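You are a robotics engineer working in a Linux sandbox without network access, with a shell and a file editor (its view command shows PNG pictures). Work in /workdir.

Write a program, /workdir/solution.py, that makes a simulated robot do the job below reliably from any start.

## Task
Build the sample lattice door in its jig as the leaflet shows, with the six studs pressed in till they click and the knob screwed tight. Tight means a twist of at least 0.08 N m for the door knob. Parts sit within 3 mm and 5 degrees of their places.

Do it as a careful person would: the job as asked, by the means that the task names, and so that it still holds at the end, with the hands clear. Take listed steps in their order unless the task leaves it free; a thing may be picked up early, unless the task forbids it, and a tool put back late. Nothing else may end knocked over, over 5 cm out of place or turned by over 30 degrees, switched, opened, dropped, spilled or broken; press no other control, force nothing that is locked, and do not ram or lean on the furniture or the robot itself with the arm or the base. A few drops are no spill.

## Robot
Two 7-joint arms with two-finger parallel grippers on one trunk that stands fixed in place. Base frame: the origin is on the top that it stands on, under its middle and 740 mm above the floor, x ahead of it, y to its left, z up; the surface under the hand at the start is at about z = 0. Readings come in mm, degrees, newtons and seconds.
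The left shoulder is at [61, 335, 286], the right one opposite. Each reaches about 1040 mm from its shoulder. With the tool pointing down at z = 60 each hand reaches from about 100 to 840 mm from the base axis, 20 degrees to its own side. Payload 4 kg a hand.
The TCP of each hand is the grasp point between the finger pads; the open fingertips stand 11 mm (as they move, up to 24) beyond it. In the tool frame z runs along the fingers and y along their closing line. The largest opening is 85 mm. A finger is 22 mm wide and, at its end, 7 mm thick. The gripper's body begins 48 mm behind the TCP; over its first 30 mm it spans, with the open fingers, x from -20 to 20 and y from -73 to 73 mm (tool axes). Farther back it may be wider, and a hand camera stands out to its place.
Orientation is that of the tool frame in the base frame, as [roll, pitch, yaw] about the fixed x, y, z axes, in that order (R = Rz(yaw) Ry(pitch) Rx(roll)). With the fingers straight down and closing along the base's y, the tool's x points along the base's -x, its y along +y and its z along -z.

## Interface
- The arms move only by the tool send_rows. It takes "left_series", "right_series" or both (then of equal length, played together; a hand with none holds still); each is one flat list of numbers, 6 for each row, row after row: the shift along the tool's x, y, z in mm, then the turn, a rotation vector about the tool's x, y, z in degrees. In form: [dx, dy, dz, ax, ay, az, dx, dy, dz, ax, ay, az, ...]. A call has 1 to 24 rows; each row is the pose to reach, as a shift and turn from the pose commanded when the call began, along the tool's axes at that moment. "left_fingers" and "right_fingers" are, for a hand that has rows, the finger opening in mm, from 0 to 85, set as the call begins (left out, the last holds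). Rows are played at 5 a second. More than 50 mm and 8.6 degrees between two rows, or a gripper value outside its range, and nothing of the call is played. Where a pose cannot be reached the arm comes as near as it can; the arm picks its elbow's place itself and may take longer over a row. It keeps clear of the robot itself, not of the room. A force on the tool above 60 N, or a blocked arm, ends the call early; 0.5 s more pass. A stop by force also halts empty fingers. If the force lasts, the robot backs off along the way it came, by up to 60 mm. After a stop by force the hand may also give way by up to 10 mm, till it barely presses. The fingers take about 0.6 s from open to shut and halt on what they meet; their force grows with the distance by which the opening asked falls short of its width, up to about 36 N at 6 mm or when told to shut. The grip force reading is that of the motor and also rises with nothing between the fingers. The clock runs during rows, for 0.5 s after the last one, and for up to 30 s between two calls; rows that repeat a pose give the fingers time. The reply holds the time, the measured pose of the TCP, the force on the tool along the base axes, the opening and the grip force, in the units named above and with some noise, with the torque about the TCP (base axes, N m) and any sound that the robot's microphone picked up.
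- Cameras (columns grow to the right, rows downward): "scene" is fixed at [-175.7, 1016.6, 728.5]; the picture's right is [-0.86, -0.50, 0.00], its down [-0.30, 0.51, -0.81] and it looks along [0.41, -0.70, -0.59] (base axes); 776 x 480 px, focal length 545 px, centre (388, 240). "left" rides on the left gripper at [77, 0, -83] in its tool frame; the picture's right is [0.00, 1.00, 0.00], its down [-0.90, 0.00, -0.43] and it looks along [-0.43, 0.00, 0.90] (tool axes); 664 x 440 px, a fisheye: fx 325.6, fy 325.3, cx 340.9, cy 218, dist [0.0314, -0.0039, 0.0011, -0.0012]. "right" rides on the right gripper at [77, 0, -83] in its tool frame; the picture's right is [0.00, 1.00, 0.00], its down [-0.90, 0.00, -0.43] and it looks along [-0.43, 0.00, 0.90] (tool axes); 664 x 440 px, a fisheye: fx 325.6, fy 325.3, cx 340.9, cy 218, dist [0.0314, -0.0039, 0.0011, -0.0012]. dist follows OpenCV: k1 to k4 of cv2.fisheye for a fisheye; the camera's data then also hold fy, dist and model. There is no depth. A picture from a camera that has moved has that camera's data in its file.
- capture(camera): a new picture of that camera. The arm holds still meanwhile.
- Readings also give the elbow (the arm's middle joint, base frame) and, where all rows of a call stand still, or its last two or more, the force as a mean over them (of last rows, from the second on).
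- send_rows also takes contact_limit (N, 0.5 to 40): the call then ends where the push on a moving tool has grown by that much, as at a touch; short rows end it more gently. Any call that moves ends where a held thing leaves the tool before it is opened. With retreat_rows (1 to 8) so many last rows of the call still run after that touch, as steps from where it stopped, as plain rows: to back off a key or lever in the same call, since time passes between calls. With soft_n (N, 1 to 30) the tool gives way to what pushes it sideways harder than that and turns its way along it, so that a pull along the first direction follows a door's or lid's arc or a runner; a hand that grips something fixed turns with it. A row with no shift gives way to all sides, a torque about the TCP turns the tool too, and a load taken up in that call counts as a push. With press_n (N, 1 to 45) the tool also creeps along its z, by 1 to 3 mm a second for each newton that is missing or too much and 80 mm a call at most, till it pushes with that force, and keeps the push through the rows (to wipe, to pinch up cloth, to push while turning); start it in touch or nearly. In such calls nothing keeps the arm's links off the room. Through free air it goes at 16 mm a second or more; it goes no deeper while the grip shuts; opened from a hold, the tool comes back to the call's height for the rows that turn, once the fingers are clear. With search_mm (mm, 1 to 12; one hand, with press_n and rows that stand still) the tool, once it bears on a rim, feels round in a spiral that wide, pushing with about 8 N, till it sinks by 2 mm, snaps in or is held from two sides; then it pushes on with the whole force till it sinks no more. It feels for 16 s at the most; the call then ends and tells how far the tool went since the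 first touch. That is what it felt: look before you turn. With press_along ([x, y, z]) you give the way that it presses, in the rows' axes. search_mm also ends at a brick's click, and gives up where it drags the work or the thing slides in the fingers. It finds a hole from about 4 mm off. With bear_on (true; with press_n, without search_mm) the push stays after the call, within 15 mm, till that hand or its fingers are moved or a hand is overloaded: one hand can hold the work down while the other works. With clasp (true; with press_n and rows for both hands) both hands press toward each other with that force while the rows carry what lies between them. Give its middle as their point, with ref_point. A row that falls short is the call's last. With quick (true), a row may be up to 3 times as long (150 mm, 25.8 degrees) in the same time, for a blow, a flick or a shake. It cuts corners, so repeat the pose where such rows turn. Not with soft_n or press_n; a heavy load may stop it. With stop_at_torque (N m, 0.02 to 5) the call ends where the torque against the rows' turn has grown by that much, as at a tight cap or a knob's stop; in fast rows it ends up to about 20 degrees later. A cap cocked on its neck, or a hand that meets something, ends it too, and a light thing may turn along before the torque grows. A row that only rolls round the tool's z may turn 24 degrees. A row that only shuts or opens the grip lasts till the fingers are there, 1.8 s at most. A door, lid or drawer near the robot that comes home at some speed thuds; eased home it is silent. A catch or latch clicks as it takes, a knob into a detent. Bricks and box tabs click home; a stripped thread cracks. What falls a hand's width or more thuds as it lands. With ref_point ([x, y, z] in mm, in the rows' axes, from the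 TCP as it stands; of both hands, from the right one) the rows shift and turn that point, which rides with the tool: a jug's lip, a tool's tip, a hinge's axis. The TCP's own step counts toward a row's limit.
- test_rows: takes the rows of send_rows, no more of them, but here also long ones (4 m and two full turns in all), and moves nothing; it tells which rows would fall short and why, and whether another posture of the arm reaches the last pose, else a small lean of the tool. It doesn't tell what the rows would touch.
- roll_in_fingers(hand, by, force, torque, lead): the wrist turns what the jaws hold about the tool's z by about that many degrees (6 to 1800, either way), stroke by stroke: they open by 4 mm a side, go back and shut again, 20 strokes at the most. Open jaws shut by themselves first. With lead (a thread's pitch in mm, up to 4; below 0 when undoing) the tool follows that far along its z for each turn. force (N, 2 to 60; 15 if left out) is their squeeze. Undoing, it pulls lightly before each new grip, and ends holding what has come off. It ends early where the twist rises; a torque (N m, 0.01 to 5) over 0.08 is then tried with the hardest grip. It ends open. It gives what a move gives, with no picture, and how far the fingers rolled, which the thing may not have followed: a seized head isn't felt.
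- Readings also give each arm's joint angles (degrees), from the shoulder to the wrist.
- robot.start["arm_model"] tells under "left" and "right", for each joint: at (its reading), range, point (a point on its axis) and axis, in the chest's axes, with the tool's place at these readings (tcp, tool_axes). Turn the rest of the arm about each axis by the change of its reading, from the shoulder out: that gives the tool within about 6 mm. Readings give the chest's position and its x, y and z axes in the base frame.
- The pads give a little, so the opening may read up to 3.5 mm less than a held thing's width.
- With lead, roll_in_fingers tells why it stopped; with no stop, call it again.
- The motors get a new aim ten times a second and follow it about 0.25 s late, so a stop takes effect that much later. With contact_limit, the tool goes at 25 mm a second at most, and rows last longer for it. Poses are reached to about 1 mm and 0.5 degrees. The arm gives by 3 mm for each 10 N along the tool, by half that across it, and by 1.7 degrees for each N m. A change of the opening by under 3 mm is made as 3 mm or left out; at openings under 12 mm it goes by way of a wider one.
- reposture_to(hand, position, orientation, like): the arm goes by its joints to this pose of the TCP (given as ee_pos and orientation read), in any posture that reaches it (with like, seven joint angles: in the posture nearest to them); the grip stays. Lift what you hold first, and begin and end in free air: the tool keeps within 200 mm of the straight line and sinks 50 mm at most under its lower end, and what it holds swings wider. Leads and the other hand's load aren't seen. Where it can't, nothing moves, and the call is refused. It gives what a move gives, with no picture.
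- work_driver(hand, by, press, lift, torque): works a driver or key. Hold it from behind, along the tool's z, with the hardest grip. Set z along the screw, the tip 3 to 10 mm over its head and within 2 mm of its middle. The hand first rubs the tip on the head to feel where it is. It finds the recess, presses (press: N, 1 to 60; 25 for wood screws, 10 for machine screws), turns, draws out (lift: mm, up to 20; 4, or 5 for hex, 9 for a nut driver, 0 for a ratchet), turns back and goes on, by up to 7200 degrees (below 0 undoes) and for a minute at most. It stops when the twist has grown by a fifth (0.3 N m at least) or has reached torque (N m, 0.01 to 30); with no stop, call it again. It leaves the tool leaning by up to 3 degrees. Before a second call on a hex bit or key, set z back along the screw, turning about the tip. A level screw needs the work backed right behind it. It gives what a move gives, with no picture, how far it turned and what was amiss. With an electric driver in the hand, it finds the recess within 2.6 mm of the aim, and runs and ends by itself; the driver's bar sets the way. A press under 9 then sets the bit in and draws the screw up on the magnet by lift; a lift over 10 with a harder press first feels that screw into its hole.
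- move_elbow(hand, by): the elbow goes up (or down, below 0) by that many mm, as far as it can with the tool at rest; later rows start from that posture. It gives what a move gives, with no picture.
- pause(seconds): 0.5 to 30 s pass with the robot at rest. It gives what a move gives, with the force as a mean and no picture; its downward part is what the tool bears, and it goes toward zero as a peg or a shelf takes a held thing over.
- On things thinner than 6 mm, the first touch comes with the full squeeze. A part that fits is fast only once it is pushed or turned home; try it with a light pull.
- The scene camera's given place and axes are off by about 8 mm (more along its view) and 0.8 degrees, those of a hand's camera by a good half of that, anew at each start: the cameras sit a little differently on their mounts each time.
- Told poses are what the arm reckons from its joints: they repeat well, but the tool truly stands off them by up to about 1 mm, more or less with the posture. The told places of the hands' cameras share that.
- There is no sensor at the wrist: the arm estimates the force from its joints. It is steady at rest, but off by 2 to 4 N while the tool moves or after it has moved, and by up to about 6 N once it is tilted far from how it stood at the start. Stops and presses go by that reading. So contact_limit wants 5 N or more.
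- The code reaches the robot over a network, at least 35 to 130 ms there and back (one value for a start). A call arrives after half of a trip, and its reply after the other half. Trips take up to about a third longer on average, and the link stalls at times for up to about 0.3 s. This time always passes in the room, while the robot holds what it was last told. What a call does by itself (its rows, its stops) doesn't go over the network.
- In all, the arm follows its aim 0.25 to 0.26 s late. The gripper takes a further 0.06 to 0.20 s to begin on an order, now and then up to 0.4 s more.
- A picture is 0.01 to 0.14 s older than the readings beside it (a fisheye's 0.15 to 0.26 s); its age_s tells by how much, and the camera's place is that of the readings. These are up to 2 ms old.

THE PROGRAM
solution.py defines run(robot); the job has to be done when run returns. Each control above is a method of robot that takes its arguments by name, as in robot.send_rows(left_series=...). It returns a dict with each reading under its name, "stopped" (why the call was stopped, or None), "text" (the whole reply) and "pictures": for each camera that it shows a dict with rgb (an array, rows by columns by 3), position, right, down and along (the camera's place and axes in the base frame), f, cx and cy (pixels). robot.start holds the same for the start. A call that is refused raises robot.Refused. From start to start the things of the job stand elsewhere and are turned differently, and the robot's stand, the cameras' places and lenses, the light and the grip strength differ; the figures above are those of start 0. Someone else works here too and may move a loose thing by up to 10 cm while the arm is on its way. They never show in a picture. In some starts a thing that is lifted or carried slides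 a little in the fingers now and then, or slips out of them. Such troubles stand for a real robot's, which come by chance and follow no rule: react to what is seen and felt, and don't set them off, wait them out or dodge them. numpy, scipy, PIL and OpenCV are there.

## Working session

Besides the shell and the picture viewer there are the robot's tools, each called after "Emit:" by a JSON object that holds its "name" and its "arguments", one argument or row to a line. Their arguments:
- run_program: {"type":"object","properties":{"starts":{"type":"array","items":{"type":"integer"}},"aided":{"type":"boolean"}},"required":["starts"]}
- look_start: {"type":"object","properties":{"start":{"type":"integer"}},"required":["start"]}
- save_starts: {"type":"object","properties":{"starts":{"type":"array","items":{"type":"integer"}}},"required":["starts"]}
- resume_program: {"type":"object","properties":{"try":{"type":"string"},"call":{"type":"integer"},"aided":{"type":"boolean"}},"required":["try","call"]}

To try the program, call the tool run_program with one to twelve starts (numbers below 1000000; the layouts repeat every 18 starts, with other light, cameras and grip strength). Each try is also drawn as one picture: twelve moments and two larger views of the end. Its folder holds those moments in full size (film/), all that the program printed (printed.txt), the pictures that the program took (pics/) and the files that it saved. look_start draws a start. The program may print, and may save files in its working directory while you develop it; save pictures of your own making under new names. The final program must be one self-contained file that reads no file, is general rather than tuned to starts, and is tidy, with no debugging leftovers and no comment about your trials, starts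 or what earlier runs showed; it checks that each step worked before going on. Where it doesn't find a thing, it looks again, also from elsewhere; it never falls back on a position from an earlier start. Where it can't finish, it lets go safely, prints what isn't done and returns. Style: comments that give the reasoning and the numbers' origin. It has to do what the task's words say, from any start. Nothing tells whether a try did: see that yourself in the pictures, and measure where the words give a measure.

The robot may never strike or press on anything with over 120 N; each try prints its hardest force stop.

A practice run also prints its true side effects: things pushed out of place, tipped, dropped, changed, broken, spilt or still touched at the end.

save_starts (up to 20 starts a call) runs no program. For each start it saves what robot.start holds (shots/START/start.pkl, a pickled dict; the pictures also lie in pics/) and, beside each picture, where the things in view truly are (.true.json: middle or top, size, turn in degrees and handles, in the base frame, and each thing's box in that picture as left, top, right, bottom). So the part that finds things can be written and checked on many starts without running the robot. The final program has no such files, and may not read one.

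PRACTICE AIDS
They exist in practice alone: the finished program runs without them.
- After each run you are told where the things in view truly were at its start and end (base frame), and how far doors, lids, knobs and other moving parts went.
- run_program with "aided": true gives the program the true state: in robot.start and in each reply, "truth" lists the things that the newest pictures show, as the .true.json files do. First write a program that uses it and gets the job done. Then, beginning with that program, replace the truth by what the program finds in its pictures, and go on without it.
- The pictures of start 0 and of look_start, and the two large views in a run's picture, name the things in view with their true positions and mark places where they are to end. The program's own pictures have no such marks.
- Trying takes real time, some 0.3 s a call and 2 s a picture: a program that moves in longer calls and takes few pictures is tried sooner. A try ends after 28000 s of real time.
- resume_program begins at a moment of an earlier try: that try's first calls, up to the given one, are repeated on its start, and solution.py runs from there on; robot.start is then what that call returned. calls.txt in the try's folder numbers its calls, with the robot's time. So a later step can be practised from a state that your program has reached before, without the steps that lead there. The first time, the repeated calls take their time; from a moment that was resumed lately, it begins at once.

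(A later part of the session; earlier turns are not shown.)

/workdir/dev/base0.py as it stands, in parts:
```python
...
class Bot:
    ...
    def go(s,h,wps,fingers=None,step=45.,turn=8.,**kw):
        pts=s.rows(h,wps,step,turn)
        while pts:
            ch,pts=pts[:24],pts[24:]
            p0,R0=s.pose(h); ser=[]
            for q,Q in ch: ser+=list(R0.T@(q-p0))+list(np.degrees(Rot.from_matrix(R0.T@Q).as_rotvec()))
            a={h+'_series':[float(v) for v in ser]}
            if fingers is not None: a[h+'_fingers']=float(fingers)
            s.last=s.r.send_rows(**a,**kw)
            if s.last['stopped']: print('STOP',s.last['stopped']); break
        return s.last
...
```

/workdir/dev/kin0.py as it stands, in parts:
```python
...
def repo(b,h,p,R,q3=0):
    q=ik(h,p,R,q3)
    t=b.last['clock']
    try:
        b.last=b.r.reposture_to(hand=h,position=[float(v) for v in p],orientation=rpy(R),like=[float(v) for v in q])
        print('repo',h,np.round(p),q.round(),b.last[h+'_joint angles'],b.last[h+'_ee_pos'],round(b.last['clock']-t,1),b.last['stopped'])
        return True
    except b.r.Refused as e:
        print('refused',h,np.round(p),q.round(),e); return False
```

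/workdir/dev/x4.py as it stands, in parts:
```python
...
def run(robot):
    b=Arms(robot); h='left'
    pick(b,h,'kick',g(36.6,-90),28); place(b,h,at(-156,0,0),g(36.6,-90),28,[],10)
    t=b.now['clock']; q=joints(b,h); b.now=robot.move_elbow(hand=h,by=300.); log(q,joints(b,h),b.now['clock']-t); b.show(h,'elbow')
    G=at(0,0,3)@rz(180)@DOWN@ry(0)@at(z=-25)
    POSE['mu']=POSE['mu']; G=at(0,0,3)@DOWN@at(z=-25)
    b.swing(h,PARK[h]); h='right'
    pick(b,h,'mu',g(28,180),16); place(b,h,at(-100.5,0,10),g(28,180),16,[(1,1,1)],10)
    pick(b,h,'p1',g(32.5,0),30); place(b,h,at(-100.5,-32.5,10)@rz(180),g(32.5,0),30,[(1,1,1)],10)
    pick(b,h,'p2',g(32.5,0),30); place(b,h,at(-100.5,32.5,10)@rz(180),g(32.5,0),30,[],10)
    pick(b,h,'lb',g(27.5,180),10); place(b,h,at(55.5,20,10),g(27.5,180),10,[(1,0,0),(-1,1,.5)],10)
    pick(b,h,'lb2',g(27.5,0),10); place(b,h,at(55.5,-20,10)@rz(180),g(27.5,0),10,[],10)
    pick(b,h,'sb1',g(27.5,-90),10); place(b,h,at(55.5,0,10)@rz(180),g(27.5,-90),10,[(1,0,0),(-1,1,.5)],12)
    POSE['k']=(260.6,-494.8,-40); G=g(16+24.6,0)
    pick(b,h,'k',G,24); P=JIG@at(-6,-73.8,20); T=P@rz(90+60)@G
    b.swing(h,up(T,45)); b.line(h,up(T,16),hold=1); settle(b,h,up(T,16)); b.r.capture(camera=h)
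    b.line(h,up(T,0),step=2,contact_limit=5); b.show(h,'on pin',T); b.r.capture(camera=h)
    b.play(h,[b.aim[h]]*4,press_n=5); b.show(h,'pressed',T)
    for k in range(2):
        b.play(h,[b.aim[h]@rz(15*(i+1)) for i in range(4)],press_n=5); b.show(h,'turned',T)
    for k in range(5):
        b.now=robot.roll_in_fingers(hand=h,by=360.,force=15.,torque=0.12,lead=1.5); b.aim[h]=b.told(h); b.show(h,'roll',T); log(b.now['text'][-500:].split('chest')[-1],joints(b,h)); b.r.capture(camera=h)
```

Emit:
{"name": "run_program", "arguments": {
  "starts": [48,49,50,51,52,53,54,55,56,57,58,59],
  "aided": false
}}

```text
start 48: the program ran to its end; ended at 1555 s after 746 calls; force stops 0; side effects: none; picture: runs/025_start48/film.png
truly, at the start (base frame, mm): hinge stile middle [486.0, 442.0, 11.0], turned -87.0 degrees; lock stile middle [499.0, 27.0, 16.0], turned -89.0 degrees; kick rail middle [285.0, 591.0, 10.0], turned -93.0 degrees; lock rail middle [278.0, 524.0, 10.0], turned -80.0 degrees; head rail middle [305.0, 460.0, 10.0], turned -90.0 degrees; muntin middle [560.0, 497.0, 6.0], turned -103.0 degrees; raised panel middle [163.0, -125.0, 9.0], turned -32.0 degrees; long lattice bar middle [379.0, -97.0, 6.0], turned -92.0 degrees; raised panel middle [256.0, -298.0, 9.0], turned -153.0 degrees; long lattice bar middle [437.0, -73.0, 6.0], turned 94.0 degrees; short lattice bar middle [120.0, 100.0, 6.0], turned 86.0 degrees; short lattice bar middle [190.0, -32.0, 6.0], turned -118.0 degrees; short lattice bar middle [577.0, -190.0, 6.0], turned 138.0 degrees; door stud middle [621.0, 642.0, 7.0], turned 15.0 degrees; door stud middle [265.0, 714.0, 7.0], turned -122.0 degrees; door stud middle [122.0, 575.0, 7.0], turned 56.0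 degrees
truly, at the end (base frame, mm): hinge stile middle [398.0, 220.0, 23.0], turned -90.0 degrees; lock stile middle [254.0, 220.0, 28.0], turned -90.0 degrees; kick rail middle [325.0, 374.0, 22.0], turned -90.0 degrees; lock rail middle [325.0, 268.0, 22.0], turned -90.0 degrees; head rail middle [325.0, 64.0, 22.0], turned -90.0 degrees; muntin middle [325.0, 321.0, 28.0], turned -90.0 degrees; raised panel middle [357.0, 320.0, 31.0], turned -90.0 degrees; long lattice bar middle [345.0, 165.0, 28.0], turned -90.0 degrees; raised panel middle [292.0, 321.0, 31.0], turned -90.0 degrees; long lattice bar middle [305.0, 165.0, 28.0], turned 90.0 degrees; short lattice bar middle [325.0, 208.0, 28.0], turned 90.0 degrees; short lattice bar middle [325.0, 121.0, 28.0], turned -90.0 degrees; short lattice bar middle [325.0, 165.0, 28.0], turned 90.0 degrees; door stud middle [254.0, 376.0, 30.0], turned 37.0 degrees; door stud middle [254.0, 265.0, 30.0], turned -35.0 degrees; door stud middle [254.0, 64.0, 30.0], turned -71.0 degrees
Trying again: the fingers did not close on the head rail as they should
Trying again: the stud has tipped in the fingers
Trying again: the left arm was stopped: stopped in row 5 (left hand): the held thing left the tool; the commanded pose is now the measured one
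Trying again: the right arm was stopped: stopped in row 5 (right hand): the held thing left the tool; the commanded pose is now the measured one
The door is built.

start 49: the program ran to its end; ended at 2028 s after 890 calls; force stops 0; side effects: none; picture: runs/025_start49/film.png
truly, at the start (base frame, mm): hinge stile middle [476.0, 530.0, 11.0], turned 91.0 degrees; lock stile middle [481.0, 31.0, 16.0], turned -89.0 degrees; kick rail middle [362.0, 652.0, 10.0], turned 2.0 degrees; lock rail middle [305.0, 523.0, 10.0], turned -90.0 degrees; head rail middle [291.0, 444.0, 11.0], turned -73.0 degrees; muntin middle [83.0, 479.0, 6.0], turned 71.0 degrees; raised panel middle [327.0, -270.0, 9.0], turned 87.0 degrees; long lattice bar middle [376.0, -86.0, 6.0], turned -91.0 degrees; raised panel middle [121.0, -234.0, 9.0], turned -157.0 degrees; long lattice bar middle [589.0, -165.0, 6.0], turned -109.0 degrees; short lattice bar middle [276.0, -53.0, 6.0], turned -81.0 degrees; short lattice bar middle [138.0, 105.0, 6.0], turned 10.0 degrees; short lattice bar middle [268.0, -152.0, 6.0], turned 174.0 degrees; door stud middle [577.0, 684.0, 7.0], turned -173.0 degrees; door stud middle [565.0, 556.0, 7.0], turned -2.0 degrees; door stud middle [253.0, 697.0, 7.0], turned -113.0 degrees
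truly, at the end (base frame, mm): hinge stile middle [398.0, 220.0, 23.0], turned -90.0 degrees; lock stile middle [254.0, 220.0, 28.0], turned -90.0 degrees; kick rail middle [325.0, 374.0, 22.0], turned -90.0 degrees; lock rail middle [325.0, 268.0, 22.0], turned -90.0 degrees; head rail middle [325.0, 64.0, 22.0], turned -90.0 degrees; muntin middle [325.0, 321.0, 28.0], turned 90.0 degrees; raised panel middle [358.0, 321.0, 31.0], turned 90.0 degrees; long lattice bar middle [345.0, 165.0, 28.0], turned -90.0 degrees; raised panel middle [292.0, 321.0, 31.0], turned -90.0 degrees; long lattice bar middle [305.0, 165.0, 28.0], turned -90.0 degrees; short lattice bar middle [325.0, 165.0, 28.0], turned -90.0 degrees; short lattice bar middle [325.0, 208.0, 28.0], turned 90.0 degrees; short lattice bar middle [325.0, 122.0, 28.0], turned 90.0 degrees; door stud middle [253.0, 376.0, 30.0], turned 155.0 degrees; door stud middle [396.0, 64.0, 30.0], turned -131.0 degrees; door stud middle [396.0, 265.0, 30.0], turned -110.0 degrees
Trying again: the left arm was stopped: stopped in row 5 (left hand): the held thing left the tool; the commanded pose is now the measured one
Trying again: no long bar is to be seen
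Trying again: the right arm was stopped: stopped in row 5 (right hand): the held thing left the tool; the commanded pose is now the measured one
The door is built.

start 50: the program ran to its end; ended at 1471 s after 704 calls; force stops 0; side effects: none; picture: runs/025_start50/film.png
truly, at the start (base frame, mm): hinge stile middle [487.0, 96.0, 11.0], turned -89.0 degrees; lock stile middle [496.0, -277.0, 16.0], turned -90.0 degrees; kick rail middle [240.0, 297.0, 10.0], turned -76.0 degrees; lock rail middle [305.0, 223.0, 10.0], turned -90.0 degrees; head rail middle [261.0, 158.0, 10.0], turned 91.0 degrees; muntin middle [408.0, 406.0, 6.0], turned 13.0 degrees; raised panel middle [324.0, -619.0, 9.0], turned -15.0 degrees; long lattice bar middle [433.0, -552.0, 6.0], turned 174.0 degrees; raised panel middle [148.0, -540.0, 9.0], turned 132.0 degrees; long lattice bar middle [434.0, -262.0, 6.0], turned 90.0 degrees; short lattice bar middle [354.0, -445.0, 6.0], turned -17.0 degrees; short lattice bar middle [126.0, -71.0, 6.0], turned 113.0 degrees; short lattice bar middle [184.0, -240.0, 6.0], turned 172.0 degrees; door stud middle [198.0, 415.0, 7.0], turned 26.0 degrees; door stud middle [520.0, 301.0, 7.0], turned 162.0 degrees; door stud middle [326.0, 358.0, 7.0], turned 4.0 degrees
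truly, at the end (base frame, mm): hinge stile middle [398.0, -80.0, 23.0], turned -90.0 degrees; lock stile middle [254.0, -80.0, 28.0], turned -90.0 degrees; kick rail middle [325.0, 74.0, 22.0], turned -90.0 degrees; lock rail middle [325.0, -32.0, 22.0], turned -90.0 degrees; head rail middle [325.0, -236.0, 22.0], turned -90.0 degrees; muntin middle [325.0, 21.0, 28.0], turned 90.0 degrees; raised panel middle [357.0, 21.0, 31.0], turned -90.0 degrees; long lattice bar middle [305.0, -135.0, 28.0], turned 90.0 degrees; raised panel middle [293.0, 21.0, 31.0], turned 90.0 degrees; long lattice bar middle [345.0, -135.0, 28.0], turned 90.0 degrees; short lattice bar middle [325.0, -135.0, 28.0], turned -90.0 degrees; short lattice bar middle [325.0, -92.0, 28.0], turned 90.0 degrees; short lattice bar middle [325.0, -179.0, 28.0], turned 90.0 degrees; door stud middle [254.0, 76.0, 30.0], turned 26.0 degrees; door stud middle [396.0, -35.0, 30.0], turned 78.0 degrees; door stud middle [396.0, -236.0, 30.0], turned -45.0 degrees
The door is built.

start 51: the program ran to its end; ended at 1499 s after 754 calls; force stops 0; side effects: none; picture: runs/025_start51/film.png
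truly, at the start (base frame, mm): hinge stile middle [479.0, 754.0, 11.0], turned 89.0 degrees; lock stile middle [468.0, 252.0, 16.0], turned -87.0 degrees; kick rail middle [299.0, 790.0, 10.0], turned -93.0 degrees; lock rail middle [281.0, 716.0, 10.0], turned -97.0 degrees; head rail middle [305.0, 660.0, 10.0], turned -90.0 degrees; muntin middle [217.0, 865.0, 6.0], turned 5.0 degrees; raised panel middle [351.0, 23.0, 9.0], turned 163.0 degrees; long lattice bar middle [212.0, 150.0, 6.0], turned -177.0 degrees; raised panel middle [130.0, -73.0, 9.0], turned -149.0 degrees; long lattice bar middle [422.0, 95.0, 6.0], turned -90.0 degrees; short lattice bar middle [201.0, 213.0, 6.0], turned -105.0 degrees; short lattice bar middle [54.0, 138.0, 6.0], turned -22.0 degrees; short lattice bar middle [288.0, 96.0, 6.0], turned -94.0 degrees; door stud middle [365.0, 889.0, 7.0], turned 150.0 degrees; door stud middle [247.0, 622.0, 7.0], turned 168.0 degrees; door stud middle [532.0, 782.0, 7.0], turned 125.0 degrees
truly, at the end (base frame, mm): hinge stile middle [398.0, 420.0, 23.0], turned -90.0 degrees; lock stile middle [254.0, 420.0, 28.0], turned -90.0 degrees; kick rail middle [325.0, 573.0, 22.0], turned -90.0 degrees; lock rail middle [325.0, 468.0, 22.0], turned -90.0 degrees; head rail middle [325.0, 264.0, 22.0], turned -90.0 degrees; muntin middle [325.0, 520.0, 28.0], turned 90.0 degrees; raised panel middle [357.0, 520.0, 31.0], turned 90.0 degrees; long lattice bar middle [345.0, 364.0, 28.0], turned -90.0 degrees; raised panel middle [293.0, 520.0, 31.0], turned -90.0 degrees; long lattice bar middle [305.0, 364.0, 28.0], turned -90.0 degrees; short lattice bar middle [325.0, 364.0, 28.0], turned -90.0 degrees; short lattice bar middle [325.0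, 321.0, 28.0], turned -90.0 degrees; short lattice bar middle [325.0, 408.0, 28.0], turned -90.0 degrees; door stud middle [396.0, 576.0, 30.0], turned 153.0 degrees; door stud middle [396.0, 465.0, 30.0], turned -164.0 degrees; door stud middle [396.0, 264.0, 30.0], turned 122.0 degrees
The door is built.

start 52: the program ran to its end; ended at 1923 s after 924 calls; force stops 0; side effects: none; picture: runs/025_start52/film.png
truly, at the start (base frame, mm): hinge stile middle [487.0, 210.0, 11.0], turned -90.0 degrees; lock stile middle [485.0, -151.0, 16.0], turned -88.0 degrees; kick rail middle [444.0, 509.0, 10.0], turned 86.0 degrees; lock rail middle [308.0, 319.0, 10.0], turned -84.0 degrees; head rail middle [305.0, 260.0, 10.0], turned -90.0 degrees; muntin middle [170.0, 313.0, 6.0], turned -100.0 degrees; raised panel middle [297.0, -349.0, 9.0], turned 4.0 degrees; long lattice bar middle [370.0, -286.0, 6.0], turned -90.0 degrees; raised panel middle [337.0, -461.0, 9.0], turned -71.0 degrees; long lattice bar middle [504.0, -409.0, 6.0], turned -43.0 degrees; short lattice bar middle [146.0, -86.0, 6.0], turned -35.0 degrees; short lattice bar middle [183.0, -215.0, 6.0], turned -90.0 degrees; short lattice bar middle [252.0, -253.0, 6.0], turned 84.0 degrees; door stud middle [137.0, 228.0, 7.0], turned 39.0 degrees; door stud middle [304.0, 225.0, 7.0], turned 30.0 degrees; door stud middle [441.0, 152.0, 7.0], turned 156.0 degrees
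truly, at the end (base frame, mm): hinge stile middle [398.0, 20.0, 23.0], turned -90.0 degrees; lock stile middle [254.0, 20.0, 28.0], turned -90.0 degrees; kick rail middle [325.0, 174.0, 22.0], turned -90.0 degrees; lock rail middle [325.0, 68.0, 22.0], turned -90.0 degrees; head rail middle [325.0, -136.0, 22.0], turned -90.0 degrees; muntin middle [325.0, 121.0, 28.0], turned -90.0 degrees; raised panel middle [357.0, 121.0, 31.0], turned 90.0 degrees; long lattice bar middle [345.0, -35.0, 28.0], turned -90.0 degrees; raised panel middle [293.0, 120.0, 31.0], turned -90.0 degrees; long lattice bar middle [305.0, -35.0, 28.0], turned -90.0 degrees; short lattice bar middle [325.0, 8.0, 28.0], turned -90.0 degrees; short lattice bar middle [325.0, -79.0, 28.0], turned -90.0 degrees; short lattice bar middle [325.0, -35.0, 28.0], turned 90.0 degrees; door stud middle [254.0, 65.0, 30.0], turned -55.0 degrees; door stud middle [396.0, -136.0, 30.0], turned -55.0 degrees; door stud middle [396.0, 65.0, 30.0], turned -107.0 degrees
Trying again: no arm can take a panel to its place
Trying again: no arm can take a panel to its place
Trying again: no arm can take a panel to its place
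Trying again: no arm can take a panel to its place
Trying again: no arm can take a panel to its place
Trying again: no arm can take a panel to its place
Trying again: no arm can take a panel to its place
Trying again: no arm can take a panel to its place
Trying again: no arm can take a panel to its place
Trying again: no arm can take a panel to its place
Trying again: no arm can take a panel to its place
Trying again: no arm can take a panel to its place
Trying again: no arm can take a panel to its place
Trying again: no arm can take a panel to its place
Trying again: no arm can take a panel to its place
Trying again: no arm can take a panel to its place
Trying again: no arm can take a panel to its place
Trying again: no arm can take a panel to its place
Trying again: no arm can take a panel to its place
Trying again: no arm can take a panel to its place
Trying again: no arm can take a panel to its place
Trying again: no arm can take a panel to its place
Trying again: no arm can take a panel to its place
Trying again: no arm can take a panel to its place
Trying again: no arm can take a panel to its place
Trying again: no arm can take a panel to its place
Trying again: no arm can take a panel to its place
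Trying again: no arm can take a panel to its place
Trying again: no arm can take a panel to its place
Trying again: no arm can take a panel to its place
Trying again: no arm can take a panel to its place
Trying again: no arm can take a panel to its place
Trying again: no arm can take a panel to its place
Trying again: no arm can take a panel to its place
Trying again: no arm can take a panel to its place
Trying again: no arm can take a panel to its place
Trying again: no arm can take a panel to its place
Trying again: no arm can take a panel to its place
Trying again: no arm can take a panel to its place
Stopped: no arm can take a panel to its place
Not done: panel

start 53: the program ran to its end; ended at 1542 s after 758 calls; force stops 0; side effects: none; picture: runs/025_start53/film.png
truly, at the start (base frame, mm): hinge stile middle [487.0, 60.0, 11.0], turned -90.0 degrees; lock stile middle [482.0, -310.0, 16.0], turned -92.0 degrees; kick rail middle [257.0, 238.0, 10.0], turned -90.0 degrees; lock rail middle [292.0, 181.0, 10.0], turned -95.0 degrees; head rail middle [289.0, 111.0, 10.0], turned -89.0 degrees; muntin middle [226.0, 319.0, 6.0], turned 131.0 degrees; raised panel middle [155.0, -481.0, 9.0], turned 32.0 degrees; long lattice bar middle [389.0, -460.0, 6.0], turned -90.0 degrees; raised panel middle [554.0, -543.0, 9.0], turned 67.0 degrees; long lattice bar middle [379.0, -645.0, 6.0], turned 3.0 degrees; short lattice bar middle [217.0, -558.0, 6.0], turned 103.0 degrees; short lattice bar middle [226.0, -396.0, 6.0], turned 89.0 degrees; short lattice bar middle [327.0, -451.0, 6.0], turned 2.0 degrees; door stud middle [527.0, 270.0, 7.0], turned 37.0 degrees; door stud middle [379.0, 300.0, 7.0], turned -114.0 degrees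; door stud middle [644.0, 314.0, 7.0], turned -50.0 degrees
truly, at the end (base frame, mm): hinge stile middle [398.0, -130.0, 23.0], turned -90.0 degrees; lock stile middle [254.0, -130.0, 28.0], turned -90.0 degrees; kick rail middle [325.0, 24.0, 22.0], turned -90.0 degrees; lock rail middle [325.0, -82.0, 22.0], turned -90.0 degrees; head rail middle [325.0, -286.0, 22.0], turned -90.0 degrees; muntin middle [325.0, -29.0, 28.0], turned 90.0 degrees; raised panel middle [292.0, -29.0, 31.0], turned 90.0 degrees; long lattice bar middle [305.0, -185.0, 28.0], turned -90.0 degrees; raised panel middle [357.0, -29.0, 31.0], turned 90.0 degrees; long lattice bar middle [345.0, -185.0, 28.0], turned 90.0 degrees; short lattice bar middle [325.0, -185.0, 28.0], turned 90.0 degrees; short lattice bar middle [325.0, -228.0, 28.0], turned 90.0 degrees; short lattice bar middle [325.0, -142.0, 28.0], turned 90.0 degrees; door stud middle [396.0, -286.0, 30.0], turned 139.0 degrees; door stud middle [254.0, 26.0, 30.0], turned 32.0 degrees; door stud middle [254.0, -286.0, 30.0], turned 46.0 degrees
Trying again: the left arm was stopped: stopped in row 5 (left hand): the held thing left the tool; the commanded pose is now the measured one
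Trying again: the left arm was stopped: stopped in row 5 (left hand): the held thing left the tool; the commanded pose is now the measured one
The door is built.

start 54: the program ran to its end; ended at 1708 s after 820 calls; force stops 0; side effects: none; picture: runs/025_start54/film.png
truly, at the start (base frame, mm): hinge stile middle [567.0, 529.0, 11.0], turned 92.0 degrees; lock stile middle [479.0, -62.0, 16.0], turned -87.0 degrees; kick rail middle [290.0, 428.0, 10.0], turned 102.0 degrees; lock rail middle [492.0, 288.0, 10.0], turned -178.0 degrees; head rail middle [305.0, 360.0, 10.0], turned -90.0 degrees; muntin middle [165.0, 596.0, 6.0], turned 102.0 degrees; raised panel middle [179.0, -261.0, 9.0], turned 50.0 degrees; long lattice bar middle [404.0, -170.0, 6.0], turned 108.0 degrees; raised panel middle [169.0, -371.0, 9.0], turned 179.0 degrees; long lattice bar middle [429.0, -357.0, 6.0], turned -164.0 degrees; short lattice bar middle [278.0, -131.0, 6.0], turned 79.0 degrees; short lattice bar middle [577.0, -199.0, 6.0], turned 13.0 degrees; short lattice bar middle [95.0, -28.0, 6.0], turned 178.0 degrees; door stud middle [346.0, 525.0, 7.0], turned 164.0 degrees; door stud middle [259.0, 318.0, 7.0], turned 88.0 degrees; door stud middle [474.0, 423.0, 7.0], turned 90.0 degrees
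truly, at the end (base frame, mm): hinge stile middle [398.0, 120.0, 23.0], turned -90.0 degrees; lock stile middle [254.0, 120.0, 28.0], turned -90.0 degrees; kick rail middle [325.0, 274.0, 22.0], turned -90.0 degrees; lock rail middle [325.0, 168.0, 22.0], turned -90.0 degrees; head rail middle [325.0, -36.0, 22.0], turned -90.0 degrees; muntin middle [325.0, 220.0, 28.0], turned -90.0 degrees; raised panel middle [358.0, 221.0, 31.0], turned 90.0 degrees; long lattice bar middle [305.0, 64.0, 28.0], turned 90.0 degrees; raised panel middle [292.0, 221.0, 31.0], turned 90.0 degrees; long lattice bar middle [345.0, 64.0, 28.0], turned -90.0 degrees; short lattice bar middle [325.0, 64.0, 28.0], turned 90.0 degrees; short lattice bar middle [325.0, 108.0, 28.0], turned 90.0 degrees; short lattice bar middle [325.0, 21.0, 28.0], turned -90.0 degrees; door stud middle [396.0, 276.0, 30.0], turned 105.0 degrees; door stud middle [254.0, -36.0, 30.0], turned -44.0 degrees; door stud middle [396.0, -36.0, 30.0], turned -120.0 degrees
Trying again: the kick rail does not go into its place
Trying again: the short bar does not go into its place
The door is built.

start 55: the program ran to its end; ended at 1535 s after 759 calls; force stops 0; side effects: none; picture: runs/025_start55/film.png
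truly, at the start (base frame, mm): hinge stile middle [481.0, 518.0, 11.0], turned -91.0 degrees; lock stile middle [488.0, 149.0, 16.0], turned -90.0 degrees; kick rail middle [271.0, 686.0, 10.0], turned -80.0 degrees; lock rail middle [305.0, 623.0, 10.0], turned -90.0 degrees; head rail middle [379.0, 801.0, 10.0], turned 95.0 degrees; muntin middle [280.0, 743.0, 6.0], turned -4.0 degrees; raised panel middle [147.0, -199.0, 9.0], turned -154.0 degrees; long lattice bar middle [378.0, -15.0, 6.0], turned -87.0 degrees; raised panel middle [307.0, -122.0, 9.0], turned 118.0 degrees; long lattice bar middle [535.0, -113.0, 6.0], turned 47.0 degrees; short lattice bar middle [135.0, 142.0, 6.0], turned 164.0 degrees; short lattice bar middle [175.0, 310.0, 6.0], turned 142.0 degrees; short lattice bar middle [265.0, 60.0, 6.0], turned -123.0 degrees; door stud middle [184.0, 568.0, 7.0], turned 147.0 degrees; door stud middle [199.0, 751.0, 7.0], turned -94.0 degrees; door stud middle [541.0, 607.0, 7.0], turned 36.0 degrees
truly, at the end (base frame, mm): hinge stile middle [398.0, 320.0, 23.0], turned -90.0 degrees; lock stile middle [254.0, 320.0, 28.0], turned -90.0 degrees; kick rail middle [325.0, 474.0, 22.0], turned -90.0 degrees; lock rail middle [325.0, 368.0, 22.0], turned -90.0 degrees; head rail middle [325.0, 164.0, 22.0], turned -90.0 degrees; muntin middle [325.0, 421.0, 28.0], turned -90.0 degrees; raised panel middle [293.0, 421.0, 31.0], turned -90.0 degrees; long lattice bar middle [305.0, 265.0, 28.0], turned -90.0 degrees; raised panel middle [357.0, 420.0, 31.0], turned 90.0 degrees; long lattice bar middle [345.0, 265.0, 28.0], turned 90.0 degrees; short lattice bar middle [325.0, 265.0, 28.0], turned 90.0 degrees; short lattice bar middle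 [325.0, 222.0, 28.0], turned 90.0 degrees; short lattice bar middle [325.0, 308.0, 28.0], turned -90.0 degrees; door stud middle [253.0, 476.0, 30.0], turned 153.0 degrees; door stud middle [396.0, 164.0, 30.0], turned -90.0 degrees; door stud middle [254.0, 164.0, 30.0], turned 74.0 degrees
Trying again: the fingers did not close on the stud as they should
Trying again: the lock stile does not sit in its place
Trying again: the left arm was stopped: stopped in row 5 (left hand): the held thing left the tool; the commanded pose is now the measured one
The door is built.

start 56: the program ran to its end; ended at 1441 s after 700 calls; force stops 0; side effects: none; picture: runs/025_start56/film.png
truly, at the start (base frame, mm): hinge stile middle [487.0, 410.0, 11.0], turned -90.0 degrees; lock stile middle [482.0, -19.0, 16.0], turned -85.0 degrees; kick rail middle [305.0, 578.0, 10.0], turned -90.0 degrees; lock rail middle [305.0, 510.0, 10.0], turned -88.0 degrees; head rail middle [308.0, 452.0, 10.0], turned -94.0 degrees; muntin middle [208.0, 674.0, 6.0], turned 152.0 degrees; raised panel middle [237.0, -99.0, 9.0], turned -3.0 degrees; long lattice bar middle [385.0, -88.0, 6.0], turned -92.0 degrees; raised panel middle [251.0, -258.0, 9.0], turned 3.0 degrees; long lattice bar middle [427.0, -83.0, 6.0], turned -90.0 degrees; short lattice bar middle [134.0, 4.0, 6.0], turned 119.0 degrees; short lattice bar middle [330.0, -157.0, 6.0], turned 1.0 degrees; short lattice bar middle [167.0, 134.0, 6.0], turned -28.0 degrees; door stud middle [552.0, 471.0, 7.0], turned -119.0 degrees; door stud middle [442.0, 390.0, 7.0], turned -173.0 degrees; door stud middle [352.0, 649.0, 7.0], turned -108.0 degrees
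truly, at the end (base frame, mm): hinge stile middle [398.0, 220.0, 23.0], turned -90.0 degrees; lock stile middle [254.0, 220.0, 28.0], turned -90.0 degrees; kick rail middle [325.0, 374.0, 22.0], turned -90.0 degrees; lock rail middle [325.0, 268.0, 22.0], turned -90.0 degrees; head rail middle [325.0, 64.0, 22.0], turned -90.0 degrees; muntin middle [325.0, 320.0, 28.0], turned 90.0 degrees; raised panel middle [358.0, 320.0, 31.0], turned -90.0 degrees; long lattice bar middle [345.0, 165.0, 28.0], turned -90.0 degrees; raised panel middle [293.0, 321.0, 31.0], turned -90.0 degrees; long lattice bar middle [305.0, 165.0, 28.0], turned -90.0 degrees; short lattice bar middle [325.0, 165.0, 28.0], turned 90.0 degrees; short lattice bar middle [325.0, 121.0, 28.0], turned 90.0 degrees; short lattice bar middle [325.0, 208.0, 28.0], turned -90.0 degrees; door stud middle [396.0, 265.0, 30.0], turned 70.0 degrees; door stud middle [396.0, 64.0, 30.0], turned -167.0 degrees; door stud middle [396.0, 376.0, 30.0], turned 141.0 degrees
Trying again: the left arm was stopped: stopped in row 4 (left hand): the held thing left the tool; the commanded pose is now the measured one
The door is built.

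start 57: the program ran to its end; ended at 1536 s after 716 calls; force stops 0; side effects: none; picture: runs/025_start57/film.png
truly, at the start (base frame, mm): hinge stile middle [484.0, 173.0, 11.0], turned 89.0 degrees; lock stile middle [485.0, -266.0, 16.0], turned -89.0 degrees; kick rail middle [305.0, 278.0, 10.0], turned -90.0 degrees; lock rail middle [303.0, 223.0, 10.0], turned -87.0 degrees; head rail middle [289.0, 166.0, 10.0], turned -92.0 degrees; muntin middle [424.0, 406.0, 6.0], turned -166.0 degrees; raised panel middle [230.0, -450.0, 9.0], turned -6.0 degrees; long lattice bar middle [458.0, -577.0, 6.0], turned 172.0 degrees; raised panel middle [191.0, -562.0, 9.0], turned -166.0 degrees; long lattice bar middle [477.0, -470.0, 6.0], turned -5.0 degrees; short lattice bar middle [440.0, -368.0, 6.0], turned 6.0 degrees; short lattice bar middle [228.0, -322.0, 6.0], turned -111.0 degrees; short lattice bar middle [310.0, -389.0, 6.0], turned -98.0 degrees; door stud middle [161.0, 321.0, 7.0], turned 70.0 degrees; door stud middle [166.0, 103.0, 7.0], turned -157.0 degrees; door stud middle [547.0, 148.0, 7.0], turned 21.0 degrees
truly, at the end (base frame, mm): hinge stile middle [398.0, -80.0, 23.0], turned -90.0 degrees; lock stile middle [254.0, -80.0, 28.0], turned -90.0 degrees; kick rail middle [325.0, 74.0, 22.0], turned -90.0 degrees; lock rail middle [325.0, -32.0, 22.0], turned -90.0 degrees; head rail middle [325.0, -236.0, 22.0], turned -90.0 degrees; muntin middle [325.0, 21.0, 28.0], turned -90.0 degrees; raised panel middle [293.0, 21.0, 31.0], turned 90.0 degrees; long lattice bar middle [345.0, -135.0, 28.0], turned 90.0 degrees; raised panel middle [358.0, 21.0, 31.0], turned -90.0 degrees; long lattice bar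 middle [305.0, -135.0, 28.0], turned -90.0 degrees; short lattice bar middle [325.0, -92.0, 28.0], turned 90.0 degrees; short lattice bar middle [325.0, -178.0, 28.0], turned -90.0 degrees; short lattice bar middle [325.0, -135.0, 28.0], turned -90.0 degrees; door stud middle [254.0, -35.0, 30.0], turned 47.0 degrees; door stud middle [396.0, -236.0, 30.0], turned 166.0 degrees; door stud middle [254.0, -236.0, 30.0], turned 4.0 degrees
Trying again: the fingers did not close on the kick rail as they should
The door is built.

start 58: the program ran to its end; ended at 1801 s after 770 calls; force stops 0; side effects: none; picture: runs/025_start58/film.png
truly, at the start (base frame, mm): hinge stile middle [487.0, 210.0, 11.0], turned -90.0 degrees; lock stile middle [465.0, -200.0, 16.0], turned -88.0 degrees; kick rail middle [238.0, 361.0, 10.0], turned -104.0 degrees; lock rail middle [290.0, 501.0, 10.0], turned 99.0 degrees; head rail middle [299.0, 279.0, 10.0], turned -80.0 degrees; muntin middle [458.0, 519.0, 6.0], turned 180.0 degrees; raised panel middle [303.0, -348.0, 9.0], turned 18.0 degrees; long lattice bar middle [385.0, -289.0, 6.0], turned -97.0 degrees; raised panel middle [168.0, -347.0, 9.0], turned 80.0 degrees; long lattice bar middle [422.0, -305.0, 6.0], turned -90.0 degrees; short lattice bar middle [141.0, -84.0, 6.0], turned -56.0 degrees; short lattice bar middle [455.0, -493.0, 6.0], turned 70.0 degrees; short lattice bar middle [224.0, -214.0, 6.0], turned -123.0 degrees; door stud middle [218.0, 439.0, 7.0], turned -1.0 degrees; door stud middle [363.0, 367.0, 7.0], turned 112.0 degrees; door stud middle [444.0, 163.0, 7.0], turned 127.0 degrees
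truly, at the end (base frame, mm): hinge stile middle [399.0, 20.0, 23.0], turned -90.0 degrees; lock stile middle [254.0, 20.0, 28.0], turned -90.0 degrees; kick rail middle [325.0, 174.0, 22.0], turned -90.0 degrees; lock rail middle [325.0, 68.0, 22.0], turned -90.0 degrees; head rail middle [325.0, -136.0, 22.0], turned -90.0 degrees; muntin middle [325.0, 121.0, 28.0], turned 90.0 degrees; raised panel middle [358.0, 121.0, 31.0], turned 90.0 degrees; long lattice bar middle [345.0, -35.0, 28.0], turned -90.0 degrees; raised panel middle [293.0, 120.0, 31.0], turned 90.0 degrees; long lattice bar middle [305.0, -36.0, 28.0], turned -90.0 degrees; short lattice bar middle [325.0, -35.0, 28.0], turned -90.0 degrees; short lattice bar middle [325.0, 8.0, 28.0], turned 90.0 degrees; short lattice bar middle [325.0, -79.0, 28.0], turned -90.0 degrees; door stud middle [254.0, -136.0, 30.0], turned -11.0 degrees; door stud middle [396.0, 176.0, 30.0], turned 46.0 degrees; door stud middle [396.0, -136.0, 30.0], turned -157.0 degrees
Trying again: the right arm was stopped: stopped in row 5 (right hand): the held thing left the tool; the commanded pose is now the measured one
Trying again: the right arm was stopped: stopped in row 10 (right hand): the held thing left the tool; the commanded pose is now the measured one
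Trying again: the fingers did not close on the stud as they should
Trying again: the right arm was stopped: stopped in row 5 (right hand): the held thing left the tool; the commanded pose is now the measured one
Trying again: the right arm was stopped: stopped in row 3 (right hand): the held thing left the tool; the commanded pose is now the measured one
The door is built.

start 59: the program ran to its end; ended at 1553 s after 776 calls; force stops 0; side effects: none; picture: runs/025_start59/film.png
truly, at the start (base frame, mm): hinge stile middle [385.0, 810.0, 11.0], turned -91.0 degrees; lock stile middle [392.0, 439.0, 16.0], turned 87.0 degrees; kick rail middle [130.0, 1002.0, 10.0], turned -79.0 degrees; lock rail middle [152.0, 932.0, 10.0], turned -90.0 degrees; head rail middle [177.0, 882.0, 10.0], turned -92.0 degrees; muntin middle [131.0, 1088.0, 6.0], turned -138.0 degrees; raised panel middle [175.0, 280.0, 9.0], turned -13.0 degrees; long lattice bar middle [259.0, 299.0, 6.0], turned -86.0 degrees; raised panel middle [223.0, 110.0, 9.0], turned -16.0 degrees; long lattice bar middle [308.0, 318.0, 6.0], turned -94.0 degrees; short lattice bar middle [-10.0, 532.0, 6.0], turned 158.0 degrees; short lattice bar middle [-35.0, 350.0, 6.0], turned -159.0 degrees; short lattice bar middle [22.0, 127.0, 6.0], turned 62.0 degrees; door stud middle [264.0, 1022.0, 7.0], turned -161.0 degrees; door stud middle [8.0, 788.0, 7.0], turned 102.0 degrees; door stud middle [476.0, 1020.0, 7.0], turned -137.0 degrees
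truly, at the end (base frame, mm): hinge stile middle [298.0, 620.0, 23.0], turned -90.0 degrees; lock stile middle [154.0, 620.0, 28.0], turned -90.0 degrees; kick rail middle [225.0, 774.0, 22.0], turned -90.0 degrees; lock rail middle [225.0, 668.0, 22.0], turned -90.0 degrees; head rail middle [225.0, 464.0, 22.0], turned -90.0 degrees; muntin middle [225.0, 721.0, 28.0], turned -90.0 degrees; raised panel middle [192.0, 721.0, 31.0], turned 90.0 degrees; long lattice bar middle [245.0, 565.0, 28.0], turned 90.0 degrees; raised panel middle [258.0, 721.0, 31.0], turned 90.0 degrees; long lattice bar middle [205.0, 565.0, 28.0], turned -90.0 degrees; short lattice bar middle [225.0, 608.0, 28.0], turned 90.0 degrees; short lattice bar middle [225.0, 565.0, 28.0], turned 90.0 degrees; short lattice bar middle [225.0, 521.0, 28.0], turned 90.0 degrees; door stud middle [153.0, 776.0, 30.0], turned -166.0 degrees; door stud middle [154.0, 665.0, 30.0], turned 148.0 degrees; door stud middle [154.0, 464.0, 30.0], turned -47.0 degrees
Trying again: the fingers did not close on the stud as they should
Trying again: the fingers did not close on the stud as they should
Trying again: the short bar does not go into its place
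The door is built.
```

```bash
cd /workdir; ls runs/025_start52/pics/*.png | sed 's/.*\///; s/.png//' | tr '\n' ' ' | tail -c 900; echo; awk '{print $1,$2,$4}' runs/025_start52/calls.txt | tail -230 | tr '\n' ';' | sed 's/send_rows/s/g; s/capture/C/g; s/reposture_to/R/g; s/roll_in_fingers/ROLL/g'
```

```text
702_right 709_right 712_right 714_right 730_right 737_right 740_right 742_right 757_right 766_right 770_right 772_right 787_right 797_right 799_right 805_right 821_right 826_right 834_right 836_right 838_right 840_right 842_right 844_right 846_right 849_right 851_right 853_right 855_right 857_right 859_right 861_right 863_right 865_right 867_right 869_right 871_right 873_right 875_right 877_right 879_right 881_right 883_right 885_right 887_right 889_right 891_right 893_right 895_right 897_right 899_right 901_right 903_right 905_right 907_right 909_right 911_right 913_right 915_right 917_right 919_right 921_right 923_right 926_right 928_right 930_right 932_right 934_right 936_right 938_right 940_right 942_right 944_right 946_right 948_right 950_right 952_right 954_right 956_right 959_right 961_right 963_right 965_right 967_right 969_right 971_right 973_right 975_right 977_right 979_right 
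695 1382.7 s;696 1383.7 s;697 1386.7 s;698 1387.9 s;699 1389.6 s;700 1390.6 s;701 1393.7 s;702 1394.9 s;703 1397.6 s;704 1397.7 C;705 1399.8 s;706 1401.0 s;707 1402.1 s;708 1403.1 s;709 1404.1 s;710 1405.2 s;711 1407.0 s;712 1408.2 s;713 1408.3 C;714 1410.1 s;715 1412.7 s;716 1412.9 C;717 1414.8 s;718 1415.0 C;719 1416.8 s;720 1419.3 s;721 1420.6 s;722 1422.0 s;723 1423.0 s;724 1424.7 s;725 1425.8 s;726 1428.8 s;727 1430.0 s;728 1431.7 s;729 1432.7 s;730 1435.7 s;731 1436.9 s;732 1441.1 s;733 1441.2 C;734 1443.8 s;735 1445.1 s;736 1446.1 s;737 1447.1 s;738 1449.0 s;739 1450.0 s;740 1451.6 s;741 1457.1 s;742 1458.3 s;743 1458.5 C;744 1460.8 s;745 1460.9 C;746 1463.2 s;747 1465.4 s;748 1466.4 s;749 1467.8 s;750 1469.0 s;751 1469.1 C;752 1472.4 s;753 1473.4 s;754 1475.1 s;755 1523.4 ROLL;756 1581.7 ROLL;757 1649.0 ROLL;758 1649.8 s;759 1651.8 s;760 1653.2 s;761 1654.2 s;762 1656.3 s;763 1657.5 s;764 1659.1 s;765 1659.2 C;766 1664.8 s;767 1668.1 R;768 1673.5 s;769 1675.0 s;770 1675.1 C;771 1680.5 s;772 1681.5 s;773 1682.5 s;774 1683.6 s;775 1685.3 s;776 1686.8 s;777 1688.5 s;778 1688.6 C;779 1690.6 s;780 1690.7 C;781 1724.0 s;782 1724.1 C;783 1726.9 s;784 1727.0 C;785 1729.6 s;786 1729.7 C;787 1731.6 s;788 1731.7 C;789 1734.2 s;790 1734.3 C;791 1736.2 s;792 1736.3 C;793 1738.8 s;794 1738.9 C;795 1740.9 s;796 1741.0 C;797 1743.5 s;798 1743.6 C;799 1745.5 s;800 1745.7 C;801 1748.2 s;802 1748.4 C;803 1750.8 s;804 1751.0 C;805 1752.9 s;806 1753.0 C;807 1755.6 s;808 1755.7 C;809 1757.7 s;810 1757.8 C;811 1760.3 s;812 1760.5 C;813 1763.0 s;814 1763.2 C;815 1765.2 s;816 1765.4 C;817 1768.0 s;818 1768.1 C;819 1770.1 s;820 1770.3 C;821 1772.7 s;822 1772.8 C;823 1775.5 s;824 1775.6 C;825 1777.5 s;826 1777.7 C;827 1780.3 s;828 1780.5 C;829 1782.5 s;830 1782.6 C;831 1785.1 s;832 1785.2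 C;833 1787.8 s;834 1787.9 C;835 1789.6 s;836 1789.7 C;837 1792.0 s;838 1792.1 C;839 1794.7 s;840 1794.8 C;841 1797.0 s;842 1797.1 C;843 1799.7 s;844 1799.8 C;845 1802.3 s;846 1802.5 C;847 1804.6 s;848 1804.8 C;849 1807.3 s;850 1807.4 C;851 1809.3 s;852 1809.5 C;853 1812.1 s;854 1812.3 C;855 1814.2 s;856 1814.3 C;857 1816.5 s;858 1816.6 C;859 1818.6 s;860 1818.7 C;861 1821.2 s;862 1821.3 C;863 1823.1 s;864 1823.2 C;865 1825.7 s;866 1825.8 C;867 1828.0 s;868 1828.1 C;869 1829.8 s;870 1829.9 C;871 1832.4 s;872 1832.6 C;873 1834.3 s;874 1834.4 C;875 1837.0 s;876 1837.2 C;877 1839.1 s;878 1839.2 C;879 1841.6 s;880 1841.8 C;881 1843.7 s;882 1843.9 C;883 1846.3 s;884 1846.4 C;885 1849.0 s;886 1849.1 C;887 1851.1 s;888 1851.2 C;889 1856.7 s;890 1856.9 C;891 1860.2 s;892 1860.4 C;893 1863.2 s;894 1863.4 C;895 1866.4 s;896 1866.5 C;897 1870.6 s;898 1870.9 C;899 1878.0 s;900 1882.4 s;901 1882.5 C;902 1888.1 s;903 1888.2 C;904 1890.6 s;905 1890.8 C;906 1892.7 s;907 1892.8 C;908 1895.4 s;909 1895.6 C;910 1897.6 s;911 1897.7 C;912 1899.9 s;913 1900.1 C;914 1901.9 s;915 1902.0 C;916 1904.8 s;917 1904.9 C;918 1906.8 s;919 1906.9 C;920 1911.2 s;921 1911.4 C;922 1918.9 s;923 1920.9 s;924 1923.0 R;
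```

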